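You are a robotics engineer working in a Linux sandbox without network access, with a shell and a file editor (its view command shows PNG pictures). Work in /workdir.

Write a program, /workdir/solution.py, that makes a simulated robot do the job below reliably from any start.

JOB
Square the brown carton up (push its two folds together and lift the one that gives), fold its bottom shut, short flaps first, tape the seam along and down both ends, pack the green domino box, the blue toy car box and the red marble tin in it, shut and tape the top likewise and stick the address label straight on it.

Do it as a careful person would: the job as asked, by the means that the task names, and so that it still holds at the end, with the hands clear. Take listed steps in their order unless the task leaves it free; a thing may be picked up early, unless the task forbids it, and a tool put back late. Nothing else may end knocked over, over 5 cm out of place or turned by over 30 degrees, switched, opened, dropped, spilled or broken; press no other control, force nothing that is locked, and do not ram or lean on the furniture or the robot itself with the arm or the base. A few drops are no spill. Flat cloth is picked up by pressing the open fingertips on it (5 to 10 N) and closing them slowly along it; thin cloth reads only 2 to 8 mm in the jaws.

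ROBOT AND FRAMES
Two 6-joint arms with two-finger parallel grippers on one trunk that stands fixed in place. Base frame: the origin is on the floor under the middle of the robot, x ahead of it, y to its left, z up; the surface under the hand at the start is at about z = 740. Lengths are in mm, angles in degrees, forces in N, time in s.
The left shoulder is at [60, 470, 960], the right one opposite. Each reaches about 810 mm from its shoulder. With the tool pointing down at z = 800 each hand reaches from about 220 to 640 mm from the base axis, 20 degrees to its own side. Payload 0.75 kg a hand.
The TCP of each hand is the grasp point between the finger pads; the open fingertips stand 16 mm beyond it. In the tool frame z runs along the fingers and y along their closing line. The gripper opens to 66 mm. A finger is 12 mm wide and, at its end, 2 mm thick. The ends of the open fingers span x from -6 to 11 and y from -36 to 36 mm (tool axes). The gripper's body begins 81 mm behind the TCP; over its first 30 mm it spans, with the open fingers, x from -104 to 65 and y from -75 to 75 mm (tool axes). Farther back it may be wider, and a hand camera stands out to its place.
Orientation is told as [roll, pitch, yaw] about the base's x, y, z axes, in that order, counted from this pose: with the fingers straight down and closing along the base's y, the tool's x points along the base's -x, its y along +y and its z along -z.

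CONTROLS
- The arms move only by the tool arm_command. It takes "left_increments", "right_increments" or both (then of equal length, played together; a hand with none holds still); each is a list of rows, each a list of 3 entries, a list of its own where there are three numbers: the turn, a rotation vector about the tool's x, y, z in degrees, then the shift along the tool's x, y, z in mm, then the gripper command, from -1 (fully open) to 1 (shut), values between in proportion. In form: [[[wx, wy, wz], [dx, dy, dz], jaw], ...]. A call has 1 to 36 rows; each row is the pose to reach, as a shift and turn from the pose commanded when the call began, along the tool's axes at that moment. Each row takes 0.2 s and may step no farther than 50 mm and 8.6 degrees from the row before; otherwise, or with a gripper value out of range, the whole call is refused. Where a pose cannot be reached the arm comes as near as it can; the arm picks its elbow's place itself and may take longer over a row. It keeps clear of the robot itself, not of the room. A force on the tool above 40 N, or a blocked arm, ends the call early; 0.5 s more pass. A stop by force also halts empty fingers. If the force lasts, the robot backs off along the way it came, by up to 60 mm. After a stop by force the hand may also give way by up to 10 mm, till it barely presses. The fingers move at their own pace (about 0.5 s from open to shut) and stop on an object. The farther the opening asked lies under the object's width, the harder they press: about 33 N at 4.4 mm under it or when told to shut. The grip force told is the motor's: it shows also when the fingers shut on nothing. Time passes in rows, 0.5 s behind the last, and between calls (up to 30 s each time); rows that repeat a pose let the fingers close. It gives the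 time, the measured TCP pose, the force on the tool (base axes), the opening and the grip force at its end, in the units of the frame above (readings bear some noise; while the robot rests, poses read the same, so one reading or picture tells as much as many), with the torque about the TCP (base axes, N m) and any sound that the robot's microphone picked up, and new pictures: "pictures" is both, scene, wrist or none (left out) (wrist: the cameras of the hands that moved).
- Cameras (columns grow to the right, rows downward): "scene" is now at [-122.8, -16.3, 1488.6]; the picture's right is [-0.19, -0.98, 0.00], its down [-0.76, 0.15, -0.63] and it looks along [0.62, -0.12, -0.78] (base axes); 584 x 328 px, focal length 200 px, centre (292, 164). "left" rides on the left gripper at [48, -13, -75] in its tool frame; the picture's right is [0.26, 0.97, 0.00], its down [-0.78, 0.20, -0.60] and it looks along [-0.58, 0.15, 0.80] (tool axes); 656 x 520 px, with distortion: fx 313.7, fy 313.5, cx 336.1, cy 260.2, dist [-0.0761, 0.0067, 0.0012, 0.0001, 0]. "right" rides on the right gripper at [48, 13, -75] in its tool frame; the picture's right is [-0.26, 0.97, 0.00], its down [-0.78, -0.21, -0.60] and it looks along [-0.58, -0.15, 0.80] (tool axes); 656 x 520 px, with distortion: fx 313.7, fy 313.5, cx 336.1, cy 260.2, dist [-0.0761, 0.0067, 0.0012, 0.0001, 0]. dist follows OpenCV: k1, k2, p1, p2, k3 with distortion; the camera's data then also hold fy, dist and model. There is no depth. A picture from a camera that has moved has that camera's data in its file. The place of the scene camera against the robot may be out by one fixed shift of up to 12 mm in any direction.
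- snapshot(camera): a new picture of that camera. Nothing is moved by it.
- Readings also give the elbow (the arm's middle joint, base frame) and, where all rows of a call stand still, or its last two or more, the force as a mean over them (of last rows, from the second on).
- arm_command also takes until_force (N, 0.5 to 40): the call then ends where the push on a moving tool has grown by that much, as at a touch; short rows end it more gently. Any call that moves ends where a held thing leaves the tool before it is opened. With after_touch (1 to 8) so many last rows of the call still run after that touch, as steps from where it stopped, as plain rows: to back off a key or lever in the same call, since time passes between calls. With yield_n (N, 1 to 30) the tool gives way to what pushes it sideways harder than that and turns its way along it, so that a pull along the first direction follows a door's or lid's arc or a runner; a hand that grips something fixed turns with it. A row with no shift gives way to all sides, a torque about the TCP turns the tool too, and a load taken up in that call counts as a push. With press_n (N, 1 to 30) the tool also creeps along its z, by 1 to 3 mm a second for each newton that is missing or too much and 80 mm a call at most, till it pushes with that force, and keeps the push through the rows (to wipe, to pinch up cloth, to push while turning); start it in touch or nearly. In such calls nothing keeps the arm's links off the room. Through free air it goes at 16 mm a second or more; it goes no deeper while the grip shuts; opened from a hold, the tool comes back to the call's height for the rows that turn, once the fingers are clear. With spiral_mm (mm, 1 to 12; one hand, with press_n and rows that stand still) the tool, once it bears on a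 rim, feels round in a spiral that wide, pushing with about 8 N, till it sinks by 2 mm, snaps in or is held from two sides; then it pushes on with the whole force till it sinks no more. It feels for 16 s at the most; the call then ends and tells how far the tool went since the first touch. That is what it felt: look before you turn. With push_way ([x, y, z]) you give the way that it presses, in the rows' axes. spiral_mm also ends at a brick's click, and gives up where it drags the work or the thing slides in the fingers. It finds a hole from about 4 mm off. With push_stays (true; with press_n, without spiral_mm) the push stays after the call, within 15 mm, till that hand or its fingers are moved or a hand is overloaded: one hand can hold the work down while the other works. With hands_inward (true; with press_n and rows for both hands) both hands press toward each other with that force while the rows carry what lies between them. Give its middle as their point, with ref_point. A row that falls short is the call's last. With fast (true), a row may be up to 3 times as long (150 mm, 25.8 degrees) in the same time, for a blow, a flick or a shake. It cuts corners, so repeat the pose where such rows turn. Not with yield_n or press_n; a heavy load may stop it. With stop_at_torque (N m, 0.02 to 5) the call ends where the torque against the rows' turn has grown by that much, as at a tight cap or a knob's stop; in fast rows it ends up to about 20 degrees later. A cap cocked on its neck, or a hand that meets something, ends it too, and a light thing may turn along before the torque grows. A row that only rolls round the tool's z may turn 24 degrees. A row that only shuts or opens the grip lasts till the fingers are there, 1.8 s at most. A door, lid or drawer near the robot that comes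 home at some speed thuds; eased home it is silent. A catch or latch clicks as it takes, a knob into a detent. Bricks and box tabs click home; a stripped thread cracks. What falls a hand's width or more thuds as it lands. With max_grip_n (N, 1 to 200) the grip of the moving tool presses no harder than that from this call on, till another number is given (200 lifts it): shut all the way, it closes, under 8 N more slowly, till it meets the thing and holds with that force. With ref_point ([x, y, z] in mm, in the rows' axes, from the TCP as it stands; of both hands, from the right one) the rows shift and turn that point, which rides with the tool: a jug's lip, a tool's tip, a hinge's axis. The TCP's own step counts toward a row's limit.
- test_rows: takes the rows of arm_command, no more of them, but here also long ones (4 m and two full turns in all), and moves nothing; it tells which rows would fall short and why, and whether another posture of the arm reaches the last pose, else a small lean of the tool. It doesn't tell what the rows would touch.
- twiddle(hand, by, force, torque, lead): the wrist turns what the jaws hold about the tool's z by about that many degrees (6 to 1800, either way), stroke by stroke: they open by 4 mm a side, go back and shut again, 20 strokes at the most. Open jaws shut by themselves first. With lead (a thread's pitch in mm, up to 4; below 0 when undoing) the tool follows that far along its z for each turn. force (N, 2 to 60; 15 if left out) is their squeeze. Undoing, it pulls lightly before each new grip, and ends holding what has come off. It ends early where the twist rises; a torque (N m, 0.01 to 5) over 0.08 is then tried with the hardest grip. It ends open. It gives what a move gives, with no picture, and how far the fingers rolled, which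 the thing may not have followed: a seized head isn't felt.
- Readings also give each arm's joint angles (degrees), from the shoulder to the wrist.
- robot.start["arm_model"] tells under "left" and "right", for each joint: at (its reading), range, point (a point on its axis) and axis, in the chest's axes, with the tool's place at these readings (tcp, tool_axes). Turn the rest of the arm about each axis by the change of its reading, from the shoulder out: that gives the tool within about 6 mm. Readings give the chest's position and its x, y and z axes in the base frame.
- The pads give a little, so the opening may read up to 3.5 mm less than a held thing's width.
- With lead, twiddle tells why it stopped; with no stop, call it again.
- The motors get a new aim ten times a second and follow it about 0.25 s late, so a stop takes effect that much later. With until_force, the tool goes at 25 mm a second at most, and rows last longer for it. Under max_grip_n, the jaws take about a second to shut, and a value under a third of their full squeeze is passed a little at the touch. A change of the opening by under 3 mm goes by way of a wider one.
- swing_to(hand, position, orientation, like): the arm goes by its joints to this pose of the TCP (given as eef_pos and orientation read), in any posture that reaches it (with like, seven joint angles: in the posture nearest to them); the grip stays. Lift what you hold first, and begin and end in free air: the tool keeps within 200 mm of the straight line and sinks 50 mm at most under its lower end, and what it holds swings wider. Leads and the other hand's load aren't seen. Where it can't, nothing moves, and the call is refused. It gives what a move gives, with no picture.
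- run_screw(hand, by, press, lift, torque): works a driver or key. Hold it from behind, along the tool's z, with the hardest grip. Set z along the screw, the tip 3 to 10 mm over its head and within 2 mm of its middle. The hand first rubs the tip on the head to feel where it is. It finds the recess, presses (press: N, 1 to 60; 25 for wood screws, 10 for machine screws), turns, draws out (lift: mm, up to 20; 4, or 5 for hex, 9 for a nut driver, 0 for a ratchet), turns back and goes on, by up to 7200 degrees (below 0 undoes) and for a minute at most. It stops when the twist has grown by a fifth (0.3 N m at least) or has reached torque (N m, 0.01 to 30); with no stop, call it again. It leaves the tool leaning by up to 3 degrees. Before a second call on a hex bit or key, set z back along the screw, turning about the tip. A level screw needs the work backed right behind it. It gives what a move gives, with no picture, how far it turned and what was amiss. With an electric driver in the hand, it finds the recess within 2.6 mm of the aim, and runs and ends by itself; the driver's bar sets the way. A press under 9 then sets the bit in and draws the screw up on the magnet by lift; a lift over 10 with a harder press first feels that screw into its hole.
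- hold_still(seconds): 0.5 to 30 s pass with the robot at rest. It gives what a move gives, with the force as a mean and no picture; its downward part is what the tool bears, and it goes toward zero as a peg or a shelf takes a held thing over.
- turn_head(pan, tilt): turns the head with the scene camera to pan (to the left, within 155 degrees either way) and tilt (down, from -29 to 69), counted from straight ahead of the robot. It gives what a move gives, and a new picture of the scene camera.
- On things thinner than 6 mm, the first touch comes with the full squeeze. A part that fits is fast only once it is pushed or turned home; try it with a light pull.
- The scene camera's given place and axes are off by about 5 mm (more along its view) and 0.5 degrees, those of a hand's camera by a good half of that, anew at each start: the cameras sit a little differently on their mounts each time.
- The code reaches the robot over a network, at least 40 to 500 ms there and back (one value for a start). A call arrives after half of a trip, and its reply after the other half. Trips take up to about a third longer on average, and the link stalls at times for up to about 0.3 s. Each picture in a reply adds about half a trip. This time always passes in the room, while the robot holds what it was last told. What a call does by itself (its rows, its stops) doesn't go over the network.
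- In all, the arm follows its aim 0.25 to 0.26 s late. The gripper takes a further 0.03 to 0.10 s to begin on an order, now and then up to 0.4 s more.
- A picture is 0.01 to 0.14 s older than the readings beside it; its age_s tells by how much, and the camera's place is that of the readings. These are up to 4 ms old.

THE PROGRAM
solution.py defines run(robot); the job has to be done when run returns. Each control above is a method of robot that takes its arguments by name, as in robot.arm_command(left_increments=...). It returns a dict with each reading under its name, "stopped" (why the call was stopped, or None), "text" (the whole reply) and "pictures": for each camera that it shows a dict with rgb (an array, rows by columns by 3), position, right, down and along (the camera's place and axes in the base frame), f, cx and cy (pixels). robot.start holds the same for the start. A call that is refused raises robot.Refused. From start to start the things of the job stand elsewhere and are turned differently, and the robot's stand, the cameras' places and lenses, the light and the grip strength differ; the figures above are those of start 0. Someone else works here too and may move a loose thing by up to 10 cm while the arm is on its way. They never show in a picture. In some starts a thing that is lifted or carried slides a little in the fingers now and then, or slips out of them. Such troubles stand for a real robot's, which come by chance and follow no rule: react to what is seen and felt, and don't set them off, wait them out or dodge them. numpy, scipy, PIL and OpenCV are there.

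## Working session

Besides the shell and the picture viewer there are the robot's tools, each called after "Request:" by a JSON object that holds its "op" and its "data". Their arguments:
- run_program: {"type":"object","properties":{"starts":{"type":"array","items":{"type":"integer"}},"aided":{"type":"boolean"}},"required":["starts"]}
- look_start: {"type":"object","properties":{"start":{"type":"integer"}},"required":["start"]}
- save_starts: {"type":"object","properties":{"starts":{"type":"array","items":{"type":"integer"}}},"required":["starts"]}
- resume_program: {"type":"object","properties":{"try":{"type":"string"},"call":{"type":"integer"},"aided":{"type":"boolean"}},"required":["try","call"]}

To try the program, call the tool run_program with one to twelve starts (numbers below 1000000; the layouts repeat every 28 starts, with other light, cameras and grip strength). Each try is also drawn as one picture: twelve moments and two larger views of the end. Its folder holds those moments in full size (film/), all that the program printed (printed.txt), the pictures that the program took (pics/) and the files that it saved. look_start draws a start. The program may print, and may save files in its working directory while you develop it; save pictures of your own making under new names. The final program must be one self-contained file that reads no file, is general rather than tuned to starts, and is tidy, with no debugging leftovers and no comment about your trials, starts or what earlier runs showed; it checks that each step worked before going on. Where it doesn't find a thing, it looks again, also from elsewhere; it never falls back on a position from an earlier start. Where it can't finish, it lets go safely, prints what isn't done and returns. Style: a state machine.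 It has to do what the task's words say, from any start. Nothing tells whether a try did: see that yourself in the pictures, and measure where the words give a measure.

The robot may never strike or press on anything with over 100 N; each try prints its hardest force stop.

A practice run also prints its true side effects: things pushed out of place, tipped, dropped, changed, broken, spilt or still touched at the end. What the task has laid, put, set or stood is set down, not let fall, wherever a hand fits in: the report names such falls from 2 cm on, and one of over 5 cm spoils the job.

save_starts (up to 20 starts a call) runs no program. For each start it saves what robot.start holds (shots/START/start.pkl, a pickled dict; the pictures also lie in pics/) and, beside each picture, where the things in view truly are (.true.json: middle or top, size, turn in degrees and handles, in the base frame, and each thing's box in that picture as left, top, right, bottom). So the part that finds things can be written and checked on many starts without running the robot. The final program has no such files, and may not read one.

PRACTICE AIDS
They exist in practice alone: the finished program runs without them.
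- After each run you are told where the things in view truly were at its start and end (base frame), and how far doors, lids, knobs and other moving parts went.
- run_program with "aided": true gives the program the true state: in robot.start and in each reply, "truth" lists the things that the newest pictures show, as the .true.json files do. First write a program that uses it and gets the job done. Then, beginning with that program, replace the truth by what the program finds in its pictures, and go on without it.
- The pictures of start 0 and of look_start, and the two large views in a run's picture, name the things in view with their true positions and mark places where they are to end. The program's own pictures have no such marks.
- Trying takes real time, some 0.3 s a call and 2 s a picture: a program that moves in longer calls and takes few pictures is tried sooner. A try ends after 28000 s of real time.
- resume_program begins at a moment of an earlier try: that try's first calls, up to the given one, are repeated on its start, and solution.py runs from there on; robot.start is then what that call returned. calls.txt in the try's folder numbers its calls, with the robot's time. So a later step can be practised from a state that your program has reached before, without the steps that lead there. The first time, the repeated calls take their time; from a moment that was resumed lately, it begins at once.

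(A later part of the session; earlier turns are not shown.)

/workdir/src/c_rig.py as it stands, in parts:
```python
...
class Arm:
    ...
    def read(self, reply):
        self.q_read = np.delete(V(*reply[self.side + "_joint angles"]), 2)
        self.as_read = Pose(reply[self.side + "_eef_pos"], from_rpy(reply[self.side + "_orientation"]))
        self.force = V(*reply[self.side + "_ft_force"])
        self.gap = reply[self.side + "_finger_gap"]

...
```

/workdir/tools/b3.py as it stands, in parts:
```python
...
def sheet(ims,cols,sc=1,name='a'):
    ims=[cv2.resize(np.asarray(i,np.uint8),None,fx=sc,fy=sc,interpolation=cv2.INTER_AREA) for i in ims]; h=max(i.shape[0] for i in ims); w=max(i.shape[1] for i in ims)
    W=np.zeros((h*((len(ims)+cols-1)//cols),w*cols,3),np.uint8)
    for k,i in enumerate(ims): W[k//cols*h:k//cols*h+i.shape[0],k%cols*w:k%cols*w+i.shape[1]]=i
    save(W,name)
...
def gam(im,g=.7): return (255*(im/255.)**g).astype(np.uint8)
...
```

```bash
cd /workdir && cat src/f_things.py; cat dev/hx.py; cat tools/mk
```

```text
# ---------------------------------------------------------------- the things, and finding them in pictures

CARD, LENGTH, WIDTH, FLAP = 3.5, 240.0, 170.0, 86.0     # the carton's card, inner length and width, and flaps
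END, FLANK = LENGTH / 2 + CARD, WIDTH / 2 + CARD        # from its middle to the outside of its walls
FLAT = 2.0                                              # the angle between its walls as it comes
BOTTOM_UP, UPRIGHT = 187.0, 103.0                       # height of the long flaps' creases, in the two ways it stands
ROLLER, ROLLER_RADIUS = V(143, -49, 29), 11.5           # in the tape gun's frame
GUN_WEIGHT = 3.5
LABEL = 92.0, 100.0
TAPE_TAIL = 45.0                                        # down a wall; the tails of top and bottom are not to meet


def box(length, width, low, high):
    return lattice((-length / 2, length / 2), (-width / 2, width / 2), (low, high))


def drum(x, y, radius, low, high):
    return np.array([(x + radius * cosd(a), y + radius * sind(a), z) for a in range(0, 360, 15) for z in (low, high)])


def cuboid(length, width, height):
    return [box(length, width, 0, height)]


def tin():
    return [drum(0, 0, 27.5, 0, 52)]


def label():
    """The label as it sticks out of its feeder."""
    return [box(*LABEL, 75, 75.2)]


def lying_carton(angle):
    """The open tube on its long wall, from flat (0) to square (90). The frame is under that wall's middle."""
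    rise = V(WIDTH * cosd(angle), 0, WIDTH * sind(angle) - 2.5 * cosd(angle))
    folds = [V(-LENGTH / 2, 0, CARD), V(LENGTH / 2, 0, CARD), V(LENGTH / 2, 0, CARD) + rise, V(-LENGTH / 2, 0, CARD) + rise]
    parts = []
    for a, b, inset in zip(folds, folds[1:] + folds[:1], (3, 5, 3, 5)):
        wall = Pose((a + b) / 2, axes(np.cross(b - a, (0, -1, 0)), x=b - a))
        parts += [wall.at(box(norm(b - a), 101, 0, CARD)), wall.at(box(norm(b - a) - 2 * inset, 101 + 2 * FLAP, 0, CARD))]
    return parts


def standing_carton(crease, skew, near, far, right, left):
    """The carton on end, with the angles of its upper flaps. The frame is under its middle, x from near to far."""
    shear = np.array([[1, sind(skew), 0], [0, cosd(skew), 0], [0, 0, 1]])
    parts = [box(2 * END, 2 * FLANK, 0, crease - 3)]
    for yaw, out, span, height, angle in ((180, END, WIDTH, crease - 4, near), (0, END, WIDTH, crease - 4, far),
                                          (-90, FLANK, LENGTH, crease, right), (90, FLANK, LENGTH, crease, left)):
        hinge = Pose((0, 0, 0), Rz(yaw)) @ Pose((out - CARD / 2, 0, height), Ry(-angle))
        parts.append(hinge.at(box(CARD, span - 2, -2, FLAP)))
    return [part @ shear.T for part in parts]


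def tape_gun():
    """Handle, roll, the tape on its way to the roller, and the roller, with the gun lying on its side."""
    return [lattice((-152, -25), (-27, -7), (14, 44)), drum(38.5, 9.5, 53, 4, 56),
            np.vstack([lattice((80,), (40, 42), (5, 53)), lattice((130, 132), (-53,), (5, 53))]), drum(*ROLLER[:2], ROLLER_RADIUS, 5, 53)]


class Thing:
    """Something with a pose and perhaps angles. Its shape is a list of convex parts in its own frame.

    width is what it reads in the fingers, unseen are points of it that do not show in its colours,
    and yaws are the ways it may be turned.
    """

    def __init__(self, name, shape, colours, print_colours=(), angles=(), width=0.0, unseen=(), yaws=range(0, 360, 15)):
        self.name, self.shape, self.colours, self.print_colours = name, shape, colours, print_colours
        self.width, self.unseen, self.yaws = width, np.reshape(unseen, (-1, 3)), yaws
        self.pose, self.angles = None, V(*angles)

    @property
    def points(self):
        return np.vstack(self.shape(*self.angles))

    @property
    def bulk(self):
        return np.vstack([self.points, self.unseen])

    @property
    def middle(self):
        return self.pose.at((self.points.min(0) + self.points.max(0)) / 2)

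    def parts(self, change=None):
        pose, angles = (self.pose, self.angles) if change is None else self.changed(change)
        return [pose.at(part) for part in self.shape(*angles)]

    def changed(self, change):
        return self.pose @ Pose(change[3:6], turn(change[:3])), self.angles + change[6:]

    def room_taken(self):
        """Convex parts for the arms to avoid. A hollow thing counts as filled."""
        parts = self.shape(*self.angles)
        parts = [self.points] if len(self.angles) else parts + [self.unseen] * (len(self.unseen) > 0)
        return [self.pose.at(part) for part in parts]

    def evidence(self, camera, others):
        """Where the picture has the thing's colours, and how much each pixel counts."""
        colours = camera.colours
        counts = camera.clear * colours["lit"] * (1 - cv2.dilate(camera.silhouette(others), np.ones((7, 7), np.uint8)))
        found = np.maximum.reduce([colours[name] for name in self.colours])
        found = cv2.morphologyEx(found, cv2.MORPH_CLOSE, np.ones((5, 5), np.uint8))
        for name in self.print_colours:
            counts = counts * (1 - cv2.dilate(colours[name], np.ones((3, 3), np.uint8)))
        if self.print_colours and not len(self.angles):
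            for outline in cv2.findContours((found * camera.clear > 0.7).astype(np.uint8), cv2.RETR_EXTERNAL, cv2.CHAIN_APPROX_SIMPLE)[0]:
                cv2.fillConvexPoly(found, cv2.convexHull(outline), 1)
        return found, counts


Match = namedtuple("Match", "quality seen")


def on_table(shift, spin, *angles):
    """How far each unknown of a fit may be from its guess, for a thing that stands on a level."""
    return V(0, 0, spin, shift, shift, 0, *angles)


def fit(thing, cameras, spread, others=(), coarsest=16):
    """Move the thing till its outline matches the pictures; others are parts to blank out.

    Gives how well the outline matches (1 is perfect), and how much of it shows.
    """
    points = thing.pose.at(thing.points)
    radius = np.linalg.norm(points - points.mean(0), axis=1).max()
    lever = np.concatenate([np.full(3, 57.3 / radius), np.ones(3), np.full(len(thing.angles), 0.6)])
    windows = []
    for camera in cameras:
        scale = camera.f / norm(points.mean(0) - camera.pose.p)
        left, top, wide, high = cv2.boundingRect(camera.silhouette(thing.parts()))
        pad = int(scale * (20 + 4 * coarsest))
        crop = np.s_[max(top - pad, 0):top + high + pad, max(left - pad, 0):left + wide + pad]
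        if min(wide, high) > 2:
            windows.append((camera, crop, scale, *(layer[crop] for layer in thing.evidence(camera, others))))
    if not windows:
        return Match(0.0, 0.0)

    def misfit(change, cell):
        parts, result = thing.parts(change), []
        for camera, crop, scale, found, counts in windows:
            residual = (camera.silhouette(parts)[crop] - found) * counts
            size = np.maximum(np.round(V(*found.shape[::-1]) / (cell * scale)), 2).astype(int)
            coarse = cv2.GaussianBlur(cv2.resize(residual, tuple(size), interpolation=cv2.INTER_AREA), None, 0.8)
            result.append(coarse.ravel() * np.sqrt(0.15 * cell**3 * min(scale, 1) ** 2))
        return np.concatenate(result)

    change = np.zeros(len(spread))
    for cell in [c for c in (32, 16, 8, 4, 2) if c <= coarsest]:
        free = np.flatnonzero(spread > (np.arange(len(spread)) >= 6) * (cell > 4) * cell * 0.45)
        prior = np.diag(spread[free] ** -2.0)
        for _ in range(6):
            probes = np.diag(lever * max(cell / 2, 1.5))[free]
            slope = np.array([(misfit(change + p, cell) - misfit(change - p, cell)) / (2 * p.sum()) for p in probes])
            normal = slope @ slope.T + prior
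            step = -np.linalg.solve(normal, slope @ misfit(change, cell) + prior @ change[free])
            size = np.abs(step / lever[free]).max() / cell
            change[free] += step / max(size / 1.5, 1)
            if size < 0.15:
                break
    thing.pose, thing.angles = thing.changed(change)
    tally = np.zeros((2, 3))
    for camera, crop, scale, found, counts in windows:
        mask = camera.silhouette(thing.parts())[crop]
        for row, region in zip(tally, (mask, 1 - mask)):
            depth = cv2.distanceTransform(region, cv2.DIST_L2, 3)
            band = (depth > 1 + scale) & (depth < 3 + 6 * scale)
            row += (found * counts)[band].sum(), counts[band].sum(), band.sum()
    inside, outside = tally[:, 0] / np.maximum(tally[:, 1], 30)
    return Match(inside - outside, tally[0, 1] / max(tally[0, 2], 1))


def search(thing, camera, others=(), level=TABLE):
    """Look for the thing anywhere on the table in one picture, and leave it at the best place."""
    found, counts = thing.evidence(camera, others)
    top = level + thing.points[:, 2].max()
    table = camera.silhouette([lattice((215, 740), (-640, 500), (TABLE, top))])
    gain = (2 * found - 1) * counts
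    blobs = cv2.morphologyEx(((found * counts > 0.4) * table).astype(np.uint8), cv2.MORPH_CLOSE, np.ones((5, 5), np.uint8))
    _, _, stats, centres = cv2.connectedComponentsWithStats(blobs)
    middles = [part.mean(0) for part in thing.shape(*thing.angles)[:2]] + [thing.points.mean(0)]
    results = [(0.0, Match(0.0, 0.0), thing.pose)]
    for blob in np.argsort(-stats[1:, cv2.CC_STAT_AREA])[:6] + 1:
        guesses = []
        for yaw in thing.yaws:
            for middle in middles:
                thing.pose = Pose(camera.on_level(centres[blob], level + middle[2]) - Rz(yaw) @ middle, Rz(yaw))
                guesses.append((gain[camera.silhouette(thing.parts()) > 0].sum(), thing.pose))
        worth, thing.pose = max(guesses, key=lambda guess: guess[0])
        if worth > 0.2 * camera.silhouette(thing.parts()).sum():
            match = fit(thing, [camera], on_table(40, 30, *0 * thing.angles), others)
            results.append((match.quality * np.sqrt(match.seen), match, thing.pose))
    _, match, thing.pose = max(results, key=lambda result: result[0])
    return match

# ---- dev harness
import pickle, base64, zlib, sys, traceback, io, types, time as _time
np.set_printoptions(precision=1, suppress=True, linewidth=200)
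KNOWN = ('clock', 'left_', 'right_', 'chest', 'head pan', 'left joints', 'right joints', 'truth', 'stops so far')
DEV = dict(calls=0, clock=0.0, state='', job=None); TRACE = []; HIST = {}; SEEN = {}; PICS = {}; FITS = []
STATES = [n for n in '''calibrate survey inspect loosen square stand_up fold_bottom_ends fold_sides hold_shut fetch_gun tape check_tape
 turn_over pack check_packed fold_top shift stick_label check_label recover'''.split() if hasattr(Job, n)]
class _P(pickle.Pickler):
    def persistent_id(self, o):
        if isinstance(o, (type, types.FunctionType)) and globals().get(o.__name__) is o and o.__module__ == Job.__module__: return o.__name__
class _U(pickle.Unpickler):
    def persistent_load(self, n): return globals()[n]
def dumps(o): f = io.BytesIO(); _P(f).dump(o); return f.getvalue()
def loads(b): return _U(io.BytesIO(b)).load()
def caller():
    f = sys._getframe(2); out = []
    while f:
        if f.f_code.co_name in STATES: return '%s:%d %s' % (f.f_code.co_name, f.f_lineno, '>'.join(out[::-1][:2]))
        out.append(f.f_code.co_name); f = f.f_back
    return ''
def log(*a): print('#%d t%.0f' % (DEV['calls'], DEV['clock']), *a)
_call = Rig.call
def call(self, name, **k):
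    r = _call(self, name, **k); DEV['calls'] += 1; DEV['clock'] = r.get('clock', DEV['clock']); where = caller()
    SEEN.update({t['name']: t for t in r.get('truth', [])})
    extra = [l for l in r.get('text', '').split('\n') if l and l != 'taken' and not l.startswith(KNOWN)]
    if extra and not all(e.startswith('heard: rip') for e in extra): log('   !', where, ' | '.join(extra)[:170])
    TRACE.append(dict(n=DEV['calls'], t=DEV['clock'], name=name, where=where, truth=r.get('truth'), extra=extra,
                      arms={a.side: dict(q=a.q, goal=a.q_goal, play=a.play, trim=a.trim, push=a.push, force=a.force, gap=a.gap, jaw=a.jaw, held=a.held and a.held.name) for a in self.arms},
                      things={t.name: (t.pose.p, t.pose.R, t.angles.copy()) for t in self.things if t.pose}))
    return r
Rig.call = call
_send = Rig.send
def send(self, rows, options):
    stop = _send(self, rows, options)
    for a in rows: TRACE[-1]['arms'][a.side].update(play=[r.play for r in rows[a] if r.play.any()][-1:], goal=rows[a][-1].q, push=rows[a][-1].push, jaw=rows[a][-1].jaw)
    return stop
Rig.send = send
_picture = Rig.picture
def picture(self, arm=None):
    c = _picture(self, arm); c.n = DEV['calls']
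    PICS[c.n] = dict(name=arm.side if arm else 'scene', p=c.pose.p, R=c.pose.R, hands=c.hands, table=c.table_colour, where=caller()); return c
Rig.picture = picture
_fit = fit
def fit(thing, cameras, spread, others=(), coarsest=16):
    before = dumps(thing); P, A = thing.pose, thing.angles; m = _fit(thing, cameras, spread, others, coarsest); by = sys._getframe(1).f_code.co_name.replace('<genexpr>', 'has_moved').replace('confirm_best', 'confirm')
    if by != 'search' and coarsest:
        FITS.append(dict(n=DEV['calls'], by=by, thing=before, after=dumps(thing), pics=[getattr(c, 'n', 0) for c in cameras], spread=spread, others=others, coarsest=coarsest, match=tuple(m)))
        D = P.inv() @ thing.pose
        log('  ', by, thing.name, 'q%.2f s%.2f' % m, 'd', D.p.round().astype(int), turn_of(D.R).round().astype(int), *([thing.angles.round().astype(int)] if len(A) else []), *error(thing))
    return m
def error(thing):
    name = {'tape gun': 'red tape gun', 'label': 'address label', 'domino box': 'green domino box', 'toy car box': 'blue toy car box', 'marble tin': 'red marble tin'}.get(thing.name)
    t = {t['name']: t for t in TRACE[-1]['truth'] or []}.get(name)
    return ['err', (thing.pose.local(t['centre']) - V(0, 0, {'tape gun': 29, 'label': 75}.get(thing.name, thing.points[:, 2].max() / 2))).round().astype(int)] if t else []
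_share = Camera.share
def share(self, colour, points):
    r = _share(self, colour, points)
    if sys._getframe(1).f_code.co_name in ('check_packed', 'check_tape', '<listcomp>'): SHARES.append('%s %.3f/%.1f' % (colour, *r))
    return r
Camera.share = share; SHARES = []
def goods_truth():
    c = SEEN.get('brown carton inside'); out = []
    if c and DEV['job'].crease == UPRIGHT:
        F = Pose((*c['top'][:2], 740), Rz(wrap(c['yaw'] + 35, 180) - 35))
        for n, t in SEEN.items():
            if ('box' in n or 'tin' in n or n == 'address label') and norm(F.local(t['centre'])[:2]) < 130:
                out.append('%s %s %d/%d' % (n.split()[1][:3], F.local(t['centre']).round().astype(int), wrap(t['yaw'] - F.yaw, 90) * ('tin' not in n), t['tilt']))
    return ' '.join(out)
def carton_truth():
    T = {n.replace('brown carton', 'c').strip(): t for n, t in SEEN.items() if n.startswith('brown carton')}
    if 'c' not in T: return ''
    return '%s yaw %s tilt %s ' % (np.round(T['c']['centre']).astype(int), T['c'].get('yaw'), T['c'].get('tilt')) + ' '.join(
        '%s=%.0f' % (''.join(w[0] for w in n.split()[1:] if w != 'flap'), t['now']) for n, t in sorted(T.items()) if 'now' in t and abs(t['now']) >= .5)
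class Stop(BaseException): pass
def wrap_state(name):
    inner = getattr(Job, name)
    def state(self):
        key = DEV['calls']
        HIST[key] = dumps(dict(job={k: v for k, v in self.__dict__.items() if k != 'robot'}, base=BASE, state=name, calls=key, clock=DEV['clock'], seen=SEEN))
        c = self.carton
        if name != 'inspect': log('==', name, *([c.pose.p[:2].round().astype(int), round(c.pose.yaw), c.angles.round().astype(int)] if c.pose else []), '| truth', carton_truth())
        DEV.setdefault('visits', Counter())[name] += 1
        if name in STOP or '%s%d' % (name, DEV['visits'][name]) in STOP:
            if DEV['state']: raise Stop()
        DEV['state'] = name
        if name == 'recover':
            DEV['recovers'] = DEV.get('recovers', 0) + 1
            if DEV['recovers'] > RECOVERS: raise Stop()
        SHARES.clear(); result = inner(self)
        if name.startswith('check'): log('  ->', result, *SHARES, goods_truth())
        return result
    setattr(Job, name, state)
RECOVERS = 3; STOP = (); RESUME = []
for _n in STATES: wrap_state(_n)
def run(robot):
    for side in SIDE: robot.start.setdefault('pictures', {}).setdefault(side, dict(position=[0, 0, 0], along=[0, 0, 1], right=[1, 0, 0]))
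    job = DEV['job'] = Job(robot); state = 'calibrate'
    off = lambda S: max(np.abs(a.q_read - b.q_read).max() for a, b in zip(job.arms, S['job']['arms']))
    for S in sorted((loads(zlib.decompress(base64.b64decode(blob))) for blob in RESUME), key=off):
        if robot.start.get('clock', 0) > 5:
            print('resumed, off by', *[a.q_read - b.q_read for a, b in zip(job.arms, S['job']['arms'])])
            job.__dict__.update(S['job']); BASE.update(S['base']); SEEN.update(S['seen']); DEV.update(calls=S['calls'], clock=S['clock']); state = S['state'].replace('lift_fold', 'square')
            globals().get('patch', lambda j: None)(job); break
    else:
        if robot.start.get('clock', 0) > 5: print('no state to resume'); return
    try: job.work(state)
    except Stop: pass
    except Exception: print(traceback.format_exc()[-1200:])
    log('end')
    pickle.dump(dict(hist=HIST, trace=TRACE, pics=PICS, fits=FITS, base={k: (v.p, v.R) for k, v in BASE.items()}), open('dev.pk', 'wb')); print(' ' * 2500)
#!/usr/bin/env python3
# mk [stop=a,b] [x=extra.py] [run:call ...]: build a dev solution;  mk final: the plain one
import sys, glob, pickle, zlib, base64, time, py_compile
src = ''.join(open(f).read() for f in sorted(glob.glob('/workdir/src/[a-y]_*.py')))
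if sys.argv[1:] != ['final']:
    src += open('/workdir/dev/hx.py').read()
    for a in sys.argv[1:]:
        if a.startswith('stop='): src += '\nSTOP = %r\n' % a[5:].split(',')
        elif a.startswith('x='): src += open('/workdir/dev/' + a[2:]).read()
        else:
            r, c = a.split(':'); d = glob.glob('/workdir/runs/%s*' % r.replace('/', '_start'))[0] if '/' not in r else '/workdir/runs/' + r.replace('/', '_start')
            print(d.split('/')[-1], c)
            src += '\nRESUME.append(%r)\n' % base64.b64encode(zlib.compress(pickle.load(open(d + '/dev.pk', 'rb'))['hist'][int(c)]))
open('/workdir/solution.py', 'w').write(src); py_compile.compile('/workdir/solution.py', doraise=True); print('built', time.strftime('%T'))
```

```bash
cd /workdir && cat dev/x44.py; cat tools/b3.py; cat tools/dry.py; ls runs | tail -30; ls runs/076*
```

```text
from scipy.optimize import least_squares
def gun_true(job):
    t = {t['name']: t for t in TRACE[-1]['truth'] or []}.get('red tape gun')
    if not t: return None
    R0 = job.gun.pose.R
    def f(v):
        R = turn(v) @ R0; return np.r_[(R @ V(-93, -19, 0) - (V(*t['handles'][0]) - t['centre'])) / 3, wrap(heading(R[:, 0]) - t['yaw']) * np.hypot(*R[:2, 0]), np.degrees(np.arccos(R[2, 2])) - t['tilt']]
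    R = turn(least_squares(f, np.zeros(3)).x) @ R0; return Pose(V(*t['centre']) - R @ V(0, 0, 29), R)
def tape(self):
    right = self.right
    self.put_back(right)
    for x, z, lean in CONFIGS:
        self.gun.pose = place(*SEEN['red tape gun']['centre'][:2], SEEN['red tape gun']['yaw']) + V(2, 4, 0)
        grasp = hand(ORIGIN, (x, -17, z), slant(lean, 1, 0), (1, 0, 0))
        q = self.posture_for(right, [self.gun.pose @ grasp])
        self.glide(right, [raised('right', q, 70)], jaws={right: [jaw_for(44)]}, rest=True); self.settle(right, within=1.5)
        self.glide(right, [q], step=8); self.settle(right, within=2); self.grip({right: SHUT})
        G = gun_true(self); out = ['tips', G.local(right.tips).round(), 'gap', right.gap, 'grip', self.call('hold_still', seconds=0.5)['right_grip_force']]
        right.held, right.hold, self.taken_at = self.gun, right.pose.inv() @ G, right.q
        self.rise(right, 80, step=20, push={right: 3.5 * UP})
        for s in (0, 1, 3):
            if s: self.call('hold_still', seconds=s)
            G = gun_true(self); out.append(turn_of(self.gun.pose.R.T @ G.R)[1].round(1) if G else None)
        log('cfg', x, z, lean, *out)
        self.rise(right, -66); self.rise(right, -15, step=3, push={right: NO_PUSH}); self.let_go(right); self.rise(right, 70)
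    raise Stop()
Job.tape = tape
CONFIGS = [(-28, 7, 36), (-28, 13, 36), (-28, 19, 36), (-28, 25, 36), (-23, 7, 36), (-23, 14, 36), (-28, 4, 36), (-26, 7, 24), (-26, 14, 24), (-26, 7, 10), (-26, 16, 10), (-34, 14, 36)]
import warnings; warnings.simplefilter('ignore')
import glob, json, os, sys, time
exec(compile(''.join(open(f).read() for f in sorted(glob.glob('/workdir/src/[a-y]_*.py')))+open('/workdir/dev/hx.py').read().replace('\nfit = ','\n#').replace('def fit(thing','def fit_logged(thing'),'all','exec'))
from PIL import Image
def save(im,name='a'): Image.fromarray(np.clip(im,0,255).astype(np.uint8)).save(f'/workdir/view/{name}.png')
def start(s): return pickle.load(open(f'/workdir/shots/{s}/start.pkl','rb'))
def outline(im,mask,col=(0,255,255)):
    cv2.drawContours(im,cv2.findContours(mask.astype(np.uint8),cv2.RETR_LIST,cv2.CHAIN_APPROX_NONE)[0],-1,col,1); return im
def sheet(ims,cols,sc=1,name='a'):
    ims=[cv2.resize(np.asarray(i,np.uint8),None,fx=sc,fy=sc,interpolation=cv2.INTER_AREA) for i in ims]; h=max(i.shape[0] for i in ims); w=max(i.shape[1] for i in ims)
    W=np.zeros((h*((len(ims)+cols-1)//cols),w*cols,3),np.uint8)
    for k,i in enumerate(ims): W[k//cols*h:k//cols*h+i.shape[0],k%cols*w:k%cols*w+i.shape[1]]=i
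    save(W,name)
def classes(c):
    C=c.colours; im=np.zeros(c.rgb.shape)+70*C['lit'][...,None]
    for k,col in (('brown',(200,160,90)),('orange',(255,110,0)),('red',(255,0,60)),('green',(0,220,0)),('blue',(0,80,255)),('yellow',(255,255,0)),('white',(255,255,255))): im+=(V(*col)-im)*C[k][...,None]
    return (im*(.3+.7*c.clear[...,None])).astype(np.uint8)
def seg(im,cam,a,b,col=(0,255,255),S=1):
    P=np.linspace(a,b,12); P=P[cam.pose.local(P)[:,2]>20]
    if len(P)>1: cv2.polylines(im,[np.round(((cam.project(P)+.5)*S-.5)*16).astype(np.int32)],False,col,1,cv2.LINE_AA,4)
def gam(im,g=.7): return (255*(im/255.)**g).astype(np.uint8)
def rundir(r): return '/workdir/runs/'+r.replace('/','_start') if '/' in r else glob.glob('/workdir/runs/%s*'%r)[0]
class Run:
    def __init__(s,r):
        s.d=rundir(r); s.__dict__.update(pickle.load(open(s.d+'/dev.pk','rb'))); s.T={t['n']:t for t in s.trace}; s.use()
        s.files=dict(zip(sorted(s.pics),sorted(f for f in glob.glob(s.d+'/pics/*.png') if '/000_' not in f)))
    def use(s): BASE.update({k:Pose(*v) for k,v in s.base.items()})
    def cam(s,n):
        m=s.pics[n]; d=json.load(open(s.files[n][:-3]+'json')); assert m['name'] in s.files[n],(n,s.files[n]); d['rgb']=np.array(Image.open(s.files[n]).convert('RGB'))
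        c=Camera(d,Pose(m['p'],m['R']),m['hands'],m['table']); c.n=n; return c
    def state(s,n): return loads(s.hist[n])
def show(R,a,b,frame=None,sides=('left','right'),pt=(0,0,16)):
    """tips (read | goal) in the carton's frame as believed at call a"""
    F=frame or Pose(*R.T[a]['things']['carton'][:2])
    for n in range(a,b+1):
        t=R.T[n]; out='%d %3.0f %-22s'%(n,t['t'],t['where'][t['where'].index(':')+1:][:22])
        for s in sides:
            A=t['arms'][s]; f=lambda v:' '.join('%4.0f'%x for x in v)
            p=F.local(forward(s,A['q']).at(*pt)); out+=' |%s d%s F%s g%2.0f'%(f(p),f(p-F.local(forward(s,A['goal']).at(*pt))),f(F.R.T@A['force']),A['gap'])
        print(out)
def tru(R,n,F=None):
    SEEN.clear(); SEEN.update({t['name']:t for t in R.T[n]['truth'] or []}); return carton_truth()
def showt(R,a,b,frame=None,sides=('left','right'),pt=(0,0,16)):
    F=frame or Pose(*R.T[a]['things']['carton'][:2])
    for n in range(a,b+1):
        t=R.T[n]; out='%d %s'%(n,t['where'][t['where'].index(':')+1:][:11])
        for s in sides:
            A=t['arms'][s]; f=lambda v:' '.join('%.0f'%x for x in np.round(v)+0.)
            p=F.local(forward(s,A['q']).at(*pt)); out+=' |%s d %s F %s'%(f(p),f(p-F.local(forward(s,A['goal']).at(*pt))),f(F.R.T@A['force']))+(' g%.0f'%A['gap'] if .6<A['gap']<64 else '')
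        print(out,'|',re.sub(r' rw=\d+| bw=\d+|\.0(?= )| yaw|tilt ','',re.sub(' +',' ',tru(R,n))))
def fitview(R,n,k=0,which='after'):
    f=[f for f in R.fits if f['n']==n][k]; t=loads(f[which]); out=[]
    for p in f['pics']:
        c=R.cam(p); im=outline(gam(c.rgb),c.silhouette(t.parts())); cv2.putText(im,str(p),(5,30),0,1,(255,0,0),2); out.append(im[30:550,250:906] if im.shape[1]>700 else im)
    return out
def showroll(R,a,b):
    S=R.state(a); F=S['job']['carton'].pose; hold=S['job']['right'].hold; top=S['job']['crease']+1.75
    for n in range(a+1,b+1):
        t=R.T[n]; A=t['arms']['right']; f=lambda v:' '.join('%.0f'%x for x in np.round(v)+0.)
        G=F.inv()@forward('right',A['q'])@hold; p=G.at(ROLLER); g=(F.inv()@forward('right',A['goal'])@hold).at(ROLLER)
        T={x['name']:x for x in t['truth'] or []}; tg=T.get('red tape gun'); c=T.get('brown carton')
        print(n,t['where'][t['where'].index(':')+1:][:9],f(p-V(0,0,top)),'d',f(p-g),'F',f(F.R.T@A['force']),'pitch %.0f'%np.degrees(np.arctan2(-G.R[2,0],G.R[0,0])),'g%.1f'%A['gap'],*(['gun err',f(F.local(tg['centre'])-G.at(0,0,29))] if tg else []),*(['c',f(F.local(c['centre'])),c['yaw']] if c else []),*t['extra'])
def gun_axes(t):
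    """true axes of the gun from its centre, handle, yaw and tilt"""
    from scipy.optimize import least_squares
    def f(v,R0):
        R=turn(v)@R0; return np.r_[(R@V(-93,-19,0)-(V(*t['handles'][0])-t['centre']))/3, wrap(heading(R[:,0])-t['yaw'])*np.hypot(*R[:2,0]), np.degrees(np.arccos(R[2,2]))-t['tilt']]
    return lambda R0: turn(least_squares(f,np.zeros(3),args=(R0,)).x)@R0
def showgun(R,a,b):
    S=R.state(a); F=S['job']['carton'].pose; hold=S['job']['right'].hold
    for n in range(a+1,b+1):
        t=R.T[n]; A=t['arms']['right']; T={x['name']:x for x in t['truth'] or []}; tg=T.get('red tape gun')
        if not tg: continue
        G=forward('right',A['q'])@hold; Gg=forward('right',A['goal'])@hold; Rt=gun_axes(tg)(G.R)
        ax=lambda M:'%5.1f %5.1f'%(wrap(heading(M[:,2])+90,180),np.degrees(np.arcsin(M[2,2])))
        w=[wrap(heading(x['axis'])+90,180) for k,x in T.items() if 'left' in k and 'flap' in k]
        print(n,t['where'][t['where'].index(':')+1:][:9],'roller normal/tilt: goal',ax(Gg.R),'read',ax(G.R),'true',ax(Rt),'in hand',turn_of(G.R.T@Rt).round(1),'wall',np.round(w[:1],1),*t['extra'])
def true_carton(R,n):
    """true frame of the standing carton (x near to far) at call n"""
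    T={x['name']:x for x in R.T[n]['truth'] or []}; c=T.get('brown carton')
    if not c: return None
    b=R.T[n]['things']['carton']; by=Pose(*b[:2]).yaw; yaw=by+wrap(c['yaw']-by,180); F=Pose(V(*c['centre'][:2],740),Rz(yaw))
    return F.shifted(0,86.75,0)
def inhand(R):
    """true pose of the gun against the nominal hold, at each call while it is held"""
    out=[]; hold=None
    for n,t in R.T.items():
        A=t['arms']['right']; T={x['name']:x for x in t['truth'] or []}; tg=T.get('red tape gun')
        if A['held']!='tape gun': hold=None; continue
        P=forward('right',A['q'])
        if hold is None: hold=P.inv()@Pose(*t['things']['tape gun'][:2]); out.append('\n')
        if not tg: continue
        G=P@hold; Rt=gun_axes(tg)(G.R); Gt=Pose(V(*tg['centre'])-Rt@V(0,0,29),Rt)
        out.append((n,t['where'].split()[0][:5],turn_of(G.R.T@Rt).round().astype(int),Gt.local(P.p).round().astype(int),G.local(Gt.at(ROLLER))-ROLLER,A['gap']))
    return out
"""kinematic dry run on the saved layouts: dry.py [starts] """
import warnings; warnings.simplefilter('ignore')
import os; os.environ['OMP_NUM_THREADS']=os.environ['OPENBLAS_NUM_THREADS']='1'
import glob, sys, json, pickle, traceback
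for _f in ['']: exec(compile(''.join(open(f).read() for f in sorted(glob.glob('/workdir/src/[a-y]_*.py'))), 'all', 'exec'))
np.set_printoptions(precision=0, suppress=True, linewidth=200)
def truth0(s):
    T={}
    for c in ['left','right','scene']:
        for t in json.load(open(f'/workdir/shots/{s}/pics/000_{c}.true.json'))['things']: T[t['name']]=t
    return T
NAMES={'carton':'brown carton','tape gun':'red tape gun','label':'address label','domino box':'green domino box','toy car box':'blue toy car box','marble tin':'red marble tin'}
class Fake:
    Refused = RuntimeError
    def __init__(s, n):
        s.start = pickle.load(open(f'/workdir/shots/{n}/start.pkl','rb')); s.calls=0; s.rows=0; s.pics=0
        s.q = {h: np.delete(V(*s.start[h+'_joint angles']),2) for h in SIDE}; s.gap={h:66. for h in SIDE}
    def reply(s):
        r = dict(stopped=None, text='heard: rip'); s.calls+=1
        for h in SIDE:
            P = forward(h, s.q[h])
            r.update({h + '_joint angles': np.insert(s.q[h], 2, 0), h + '_eef_pos': P.p, h + '_orientation': to_rpy(P.R), h + '_ft_force': [0, 0, 10], h + '_finger_gap': s.gap[h]})
        return r
    def __getattr__(s, n): return lambda **k: s.reply()
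class Cam:
    def share(s,*a,**k): return 1.0,1.0
CACHE={}; EDGES=json.load(open('/workdir/tools/edges.json')); table_edge=lambda c:EDGES[str(CUR['s'])]
STAT={}; CUR={}; EXTRA=json.load(open('/workdir/tools/extra.json'))
def stack():
    f=sys._getframe(2); out=[]
    while f:
        out.append(f); f=f.f_back
        if f and f.f_code.co_name=='work': return out[::-1]
    return []
def note(job, arm, qs):
    st=stack(); name=st[0].f_code.co_name+('' if job.crease==BOTTOM_UP else '^')+(str(len(job.to_pack)) if st[0].f_code.co_name=='pack' else '')
    busy=[f.f_locals.get('thing') for f in st]+([job.label] if 'label' in name else [])+([job.gun] if name.startswith('tape') and any(f.f_code.co_name=='put_back' for f in st) else [])
    travel=any(f.f_code.co_name=='travel' for f in st)
    for q in qs:
        e,w,tool=links(arm.side,q); P=tool.at(np.vstack([hand_points(arm.gap),arm.load])); F=np.linspace(e,w,6)
        def cl(parts):
            key=b''.join(p.tobytes() for p in parts)
            if key not in CACHE: CACHE[key]=Solids(parts)
            return min(CACHE[key].distance(P).min(),CACHE[key].distance(F).min()-40)
        o=job.other(arm); O=links(o.side,o.q_goal)[2].at(np.vstack([hand_points(o.gap),o.load]))
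        vals={'q5':abs(q[4]) if not travel else 99,'slack':slack(q),'stand':cl(FURNITURE[1:2]),'card':cl(job.fences[-1:] or FURNITURE[1:]),'arms':np.linalg.norm(P[:,None]-O,axis=2).min()}
        if P[:,2].min()<850:
          for t in job.standing(job.carton,*busy): vals[t.name]=cl(t.room_taken())
        for k,v in vals.items():
            key=(name,arm.side[0],k)
            if v<STAT.get(key,(1e9,))[0]: STAT[key]=(v,CUR['s'],st[0].f_lineno)
            if v<LIM.get(k,10): CUR.setdefault('bad',{}).setdefault(key,set()).add(CUR['s'])
LIM={'q5':10,'slack':3,'stand':12,'arms':20}
_send=Rig.send; _swing=Rig.swing
def send(self, rows, options):
    for arm,r in rows.items():
        self.robot.q[arm.side]=r[-1].q; g=33*(1-r[-1].jaw)
        t=[f.f_locals.get('thing') for f in stack() if f.f_code.co_name=='pick_up']
        self.robot.gap[arm.side]=max(g,arm.held.width if arm.held else t[0].width if t else 0)
    n=len(r); self.robot.rows+=n; old={a:a.q_goal for a in rows}
    for i in range(n-1,-1,-3):
        for a in rows: a.q_goal=rows[a][i].q
        for a in rows: note(self,a,[rows[a][i].q])
    return _send(self, rows, options)
def swing(self, arm, q, *a): self.robot.q[arm.side]=q; return _swing(self, arm, q, *a)
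def picture(self, arm=None): self.robot.pics+=1; return Cam()
Rig.send=send; Rig.swing=swing; Rig.picture=picture
def fit(thing,*a,**k): thing.pose=thing.pose+0; return Match(1.,1.)
def search(thing,*a,**k):
    if 'level' in k: thing.pose=CUR['job'].carton.pose+105*UP; return Match(1.,1.)
    t=CUR['T'].get(NAMES[thing.name]) or EXTRA.get(str(CUR['s']),{}).get(thing.name) or (dict(centre=[569,-466,0],yaw=10) if thing.name=='tape gun' else dict(centre=[505,-45],yaw=-90))
    thing.pose=Pose(V(*t['centre'][:2],740),Rz(t['yaw'])); return Match(1.,1.)
_ch=Job.check_hold
def check_hold(self,arm,*v):
    if arm.held is self.gun and os.environ.get('DROOP'):
        G=arm.hold; arm.hold=G.turned(float(os.environ['DROOP'])*G.R[:,1],np.zeros(3))
    else: _ch(self,arm,*v)
Job.check_hold=check_hold
Job.calibrate=lambda self:'survey'
def recover(self): raise SystemExit
Job.recover=recover
if __name__=='__main__':
  import multiprocessing as mp, time
  args=[a for a in sys.argv[1:] if a.isdigit()]
  for a in sys.argv[1:]:
    if a.startswith('stop='): setattr(Job,a[5:],lambda self:'done')
  def one(s):
    STAT.clear(); CUR.clear(); CUR.update(s=s,T=truth0(s)); r=Fake(s); job=CUR['job']=Job(r); t0=time.process_time()
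    try: job.work('calibrate')
    except SystemExit: print('  ^ start',s)
    if args: print(s,'calls',r.calls,'rows',r.rows,'pics',r.pics,'time %.0f'%(r.rows*.2+r.calls*.9+r.pics*2),'cpu %.0f'%(time.process_time()-t0))
    return {k:STAT[k] for k in CUR.get('bad',{})}
  res=mp.Pool(2).map(one,list(map(int,args)) or range(28),1); LINES=''.join(open(f).read() for f in sorted(glob.glob('/workdir/src/[a-y]_*.py'))).split('\n')
  for key in dict.fromkeys(k for r in res for k in r):
    v=sorted(r[key] for r in res if key in r); print(*key,' '.join('%.0f@%d'%x[:2] for x in v[:6]),'(%d)'%len(v),'|',LINES[v[0][2]-1].strip()[:60])
066_start8
067_start1
067_start25
067_start7
068_start25
069_start7
070_start25
070_start3
070_start7
071_start3
072_start25
073_start7
074_start25
075_start25
076_start25
ba_0.pkl
ba_7.pkl
cal_0.pk
cal_12.pk
cal_22.pk
cal_25.pk
cal_7.pk
cal_8.pk
sight_0.pk
sight_12.pk
sight_22.pk
sight_25.pk
sight_7.pk
sight_8.pk
truecams.pk
calls.txt
dev.pk
film
film.png
pics
printed.txt
solution.py
```

View /workdir/start0/pics/000_scene.png

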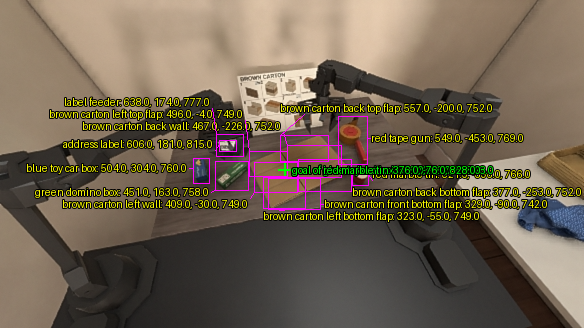

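```bash
cd /workdir && ls runs/075_start25/film runs/075_start25/pics runs/074_start25/pics runs/067_start7/film; W=200 tools/log 076 | head -40; ls dev
```

```text
runs/067_start7/film:
00_0s.png
01_61s.png
02_143s.png
03_218s.png
04_317s.png
05_429s.png
06_558s.png
07_657s.png
08_733s.png
09_940s.png
10_1053s.png
11_1154s.png

runs/075_start25/film:
00_365s.png
01_365s.png
02_375s.png
03_375s.png
04_378s.png
05_378s.png
06_381s.png
07_381s.png
08_385s.png
09_385s.png
10_385s.png
11_385s.png

runs/075_start25/pics:
190_right.json
190_right.png
191_left.json
191_left.png
192_scene.json
192_scene.png
194_right.json
194_right.png
195_left.json
195_left.png
196_scene.json
196_scene.png
198_right.json
198_right.png
199_left.json
199_left.png
200_scene.json
200_scene.png
202_right.json
202_right.png
203_left.json
203_left.png
204_scene.json
204_scene.png
02:27:25
-- 076_start25
resumed, off by [0.3 0.2 -0.3 -0.6 -0.5 1.2] [0.9 0.9 -0.1 5.3 -0.5 -4.5]
#173 t397 cfg -28 7 36 tips [-32. -13. 6.] gap 22.2 grip 23 11.8 11.7 11.7
#188 t423 cfg -28 13 36 tips [-24. -14. 15.] gap 22.1 grip 23.3 16.4 16.2 16.9
#203 t449 cfg -28 19 36 tips [-26. -14. 17.] gap 21.8 grip 22.5 17.7 17.2 16.5
#217 t474 cfg -28 25 36 tips [-27. -13. 24.] gap 21.6 grip 23.3 21.6 22.3 22.2
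#232 t501 cfg -23 7 36 tips [-37. -13. 5.] gap 21.7 grip 23.2 11.5 11.1 11.0
#247 t527 cfg -23 14 36 tips [-33. -13. 12.] gap 21.9 grip 23.1 14.5 14.6 14.9
#261 t552 cfg -28 4 36 tips [-29. -13. 6.] gap 21.7 grip 23.1 12 11.9 11.0
#273 t575 cfg -26 7 24 tips [-25. -4. 46.] gap 0.3 grip 17.7 1.2 1.1 1.1
#281 t587 ! tape:2045 grip>run stopped in row 1 (right hand): the force on the tool passed its limit at 40 N
tape: stopped in row 1 (right hand): the force on the tool passed its limit at 40 N
#281 t587 == recover [402 -59] -41 [2 95 95 90 90] | [350 -118 876] -42 bb=90 bt=-3 fb=90 ft=3 lb=90 lw=88 rb=92
#293 t610 confirm carton q0.77 s0.91 d [-2 13 0] [0 0 1] [3 95 95 90 90]
#293 t610 confirm carton q0.80 s0.88 d [-2 13 0] [0 0 0] [3 95 95 39 57]
#293 t610 == hold_shut [409 -48] -41 [3 95 95 39 57] | [350 -116 876] -41 bb=54 bt=-1 fb=53 ft=2 lb=89 lw=88 rb=92
#295 t619 confirm tape gun q0.87 s0.64 d [19 -7 0] [0 0 1] err [-3 -5 0]
#305 t645 confirm carton q0.90 s0.74 d [-1 -9 0] [0 0 0] [4 95 95 90 90]
#305 t645 == fetch_gun [403 -54] -41 [4 95 95 90 90] | [346 -120 876] -41 bb=90 bt=-3 fb=90 ft=5 lb=91 lw=88 rb=92
#326 t686 cfg -28 7 36 tips [-26. -14. 6.] gap 21.7 grip 22.4 12.3 12.3 12.2
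#339 t708 cfg -28 13 36 tips [-26. -14. 13.] gap 22 grip 22.8 15.6 15.8 15.8
#353 t732 cfg -28 19 36 tips [-25. -13. 18.] gap 21.9 grip 23 19.1 19.1 18.6
#365 t754 cfg -28 25 36 tips [-26. -13. 24.] gap 21.8 grip 23 21.9 22.2 21.8
#378 t776 cfg -23 7 36 tips [-35. -13. 9.] gap 21.6 grip 23.1 13.5 12.6 12.6
#389 t796 cfg -23 14 36 tips [-26. -14. 36.] gap 21.8 grip 23.1 20.8 21.2 20.3
#392 t802 ! tape:2053 let_go>grip right hand out of reach, approached as far as the arm can: row 1 (row 1: the arm can't take that pose from this posture; short by 0 mm and 3 degrees)
#404 t822 cfg -28 4 36 tips [-23. -13. 7.] gap 21.9 grip 23.1 9.9 9.9 10.0
#419 t849 cfg -26 7 24 tips [-24. -14. 6.] gap 22 grip 23.5 22 23.5 23.5
#434 t875 cfg -26 14 24 tips [-25. -13. 7.] gap 21.7 grip 22.7 21.9 22.1 21.8
#447 t895 ! tape:2048 rise>glide stopped in row 5 (right hand): the force on the tool passed its limit at 40 N
tape: stopped in row 5 (right hand): the force on the tool passed its limit at 40 N
#447 t895 == recover [403 -54] -41 [4 95 95 90 90] | [345 -118 876] -41 bb=90 bt=-1 fb=90 ft=3 lb=90 lw=88 rb=92
#464 t928 == hold_shut [406 -49] -41 [3 95 95 39 57] | [345 -115 876] -42 bb=54 fb=53 ft=2 lb=90 lw=88 rb=92
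#476 t960 confirm carton q0.91 s0.69 d [-2 -10 0] [0 0 -1] [6 95 95 90 90]
#476 t960 == fetch_gun [398 -55] -42 [6 95 95 90 90] | [339 -120 876] -42 bb=90 bt=-3 fb=90 ft=6 lb=92 lw=88 rb=92
#500 t1006 cfg -28 7 36 tips [-26. -12. 6.] gap 22.1 grip 23.3 11.5 11.9 11.3
#511 t1026 cfg -28 13 36 tips [-26. -13. 12.] gap 21.9 grip 23.5 14.8 14.8 14.9
#524 t1049 cfg -28 19 36 tips [-25. -13. 17.] gap 21.6 grip 22.5 18 17.9 18.1
#535 t1069 cfg -28 25 36 tips [-26. -12. 24.] gap 21.8 grip 22.7 21.4 21.8 21.4
devlib.py
e1.py
e10.py
e11.py
e12.py
e13.py
e14.py
e15.py
e16.py
e17.py
e18.py
e19.py
e2.py
e20.py
e21.py
e22.py
e23.py
e24.py
e25.py
e26.py
e27.py
e28.py
e29.py
e3.py
e30.py
e31.py
e32.py
e33.py
e34.py
e35.py
e36.py
e37.py
e38.py
e39.py
e4.py
e40.py
e5.py
e6.py
e7.py
e8.py
e9.py
hx.py
kin.py
lib0.py
old_cam.py
src_v1
src_v2
src_v3
src_v4
x1.py
x41.py
x42.py
x43.py
x44.py
xp.pyls: cannot access 'runs/074_start25/pics': No such file or directory
```

```bash
cd /workdir && python3 -c "
exec(open('tools/b3.py').read())
ims=[np.array(Image.open('runs/075_start25/pics/'+f).convert('RGB')) for f in ('190_right.png','191_left.png','194_right.png','195_left.png')]
ims=[gam(i) for i in ims]
sheet(ims,2,0.9)
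"; ls runs/067_start7/film runs/067_start7 runs/070_start25/film
```

```text
runs/067_start7:
calls.txt
dev.pk
film
film.png
pics
printed.txt
solution.py

runs/067_start7/film:
00_0s.png
01_61s.png
02_143s.png
03_218s.png
04_317s.png
05_429s.png
06_558s.png
07_657s.png
08_733s.png
09_940s.png
10_1053s.png
11_1154s.png

runs/070_start25/film:
00_0s.png
01_43s.png
02_99s.png
03_141s.png
04_193s.png
05_240s.png
06_323s.png
07_445s.png
08_567s.png
09_616s.png
10_699s.png
11_788s.png
```

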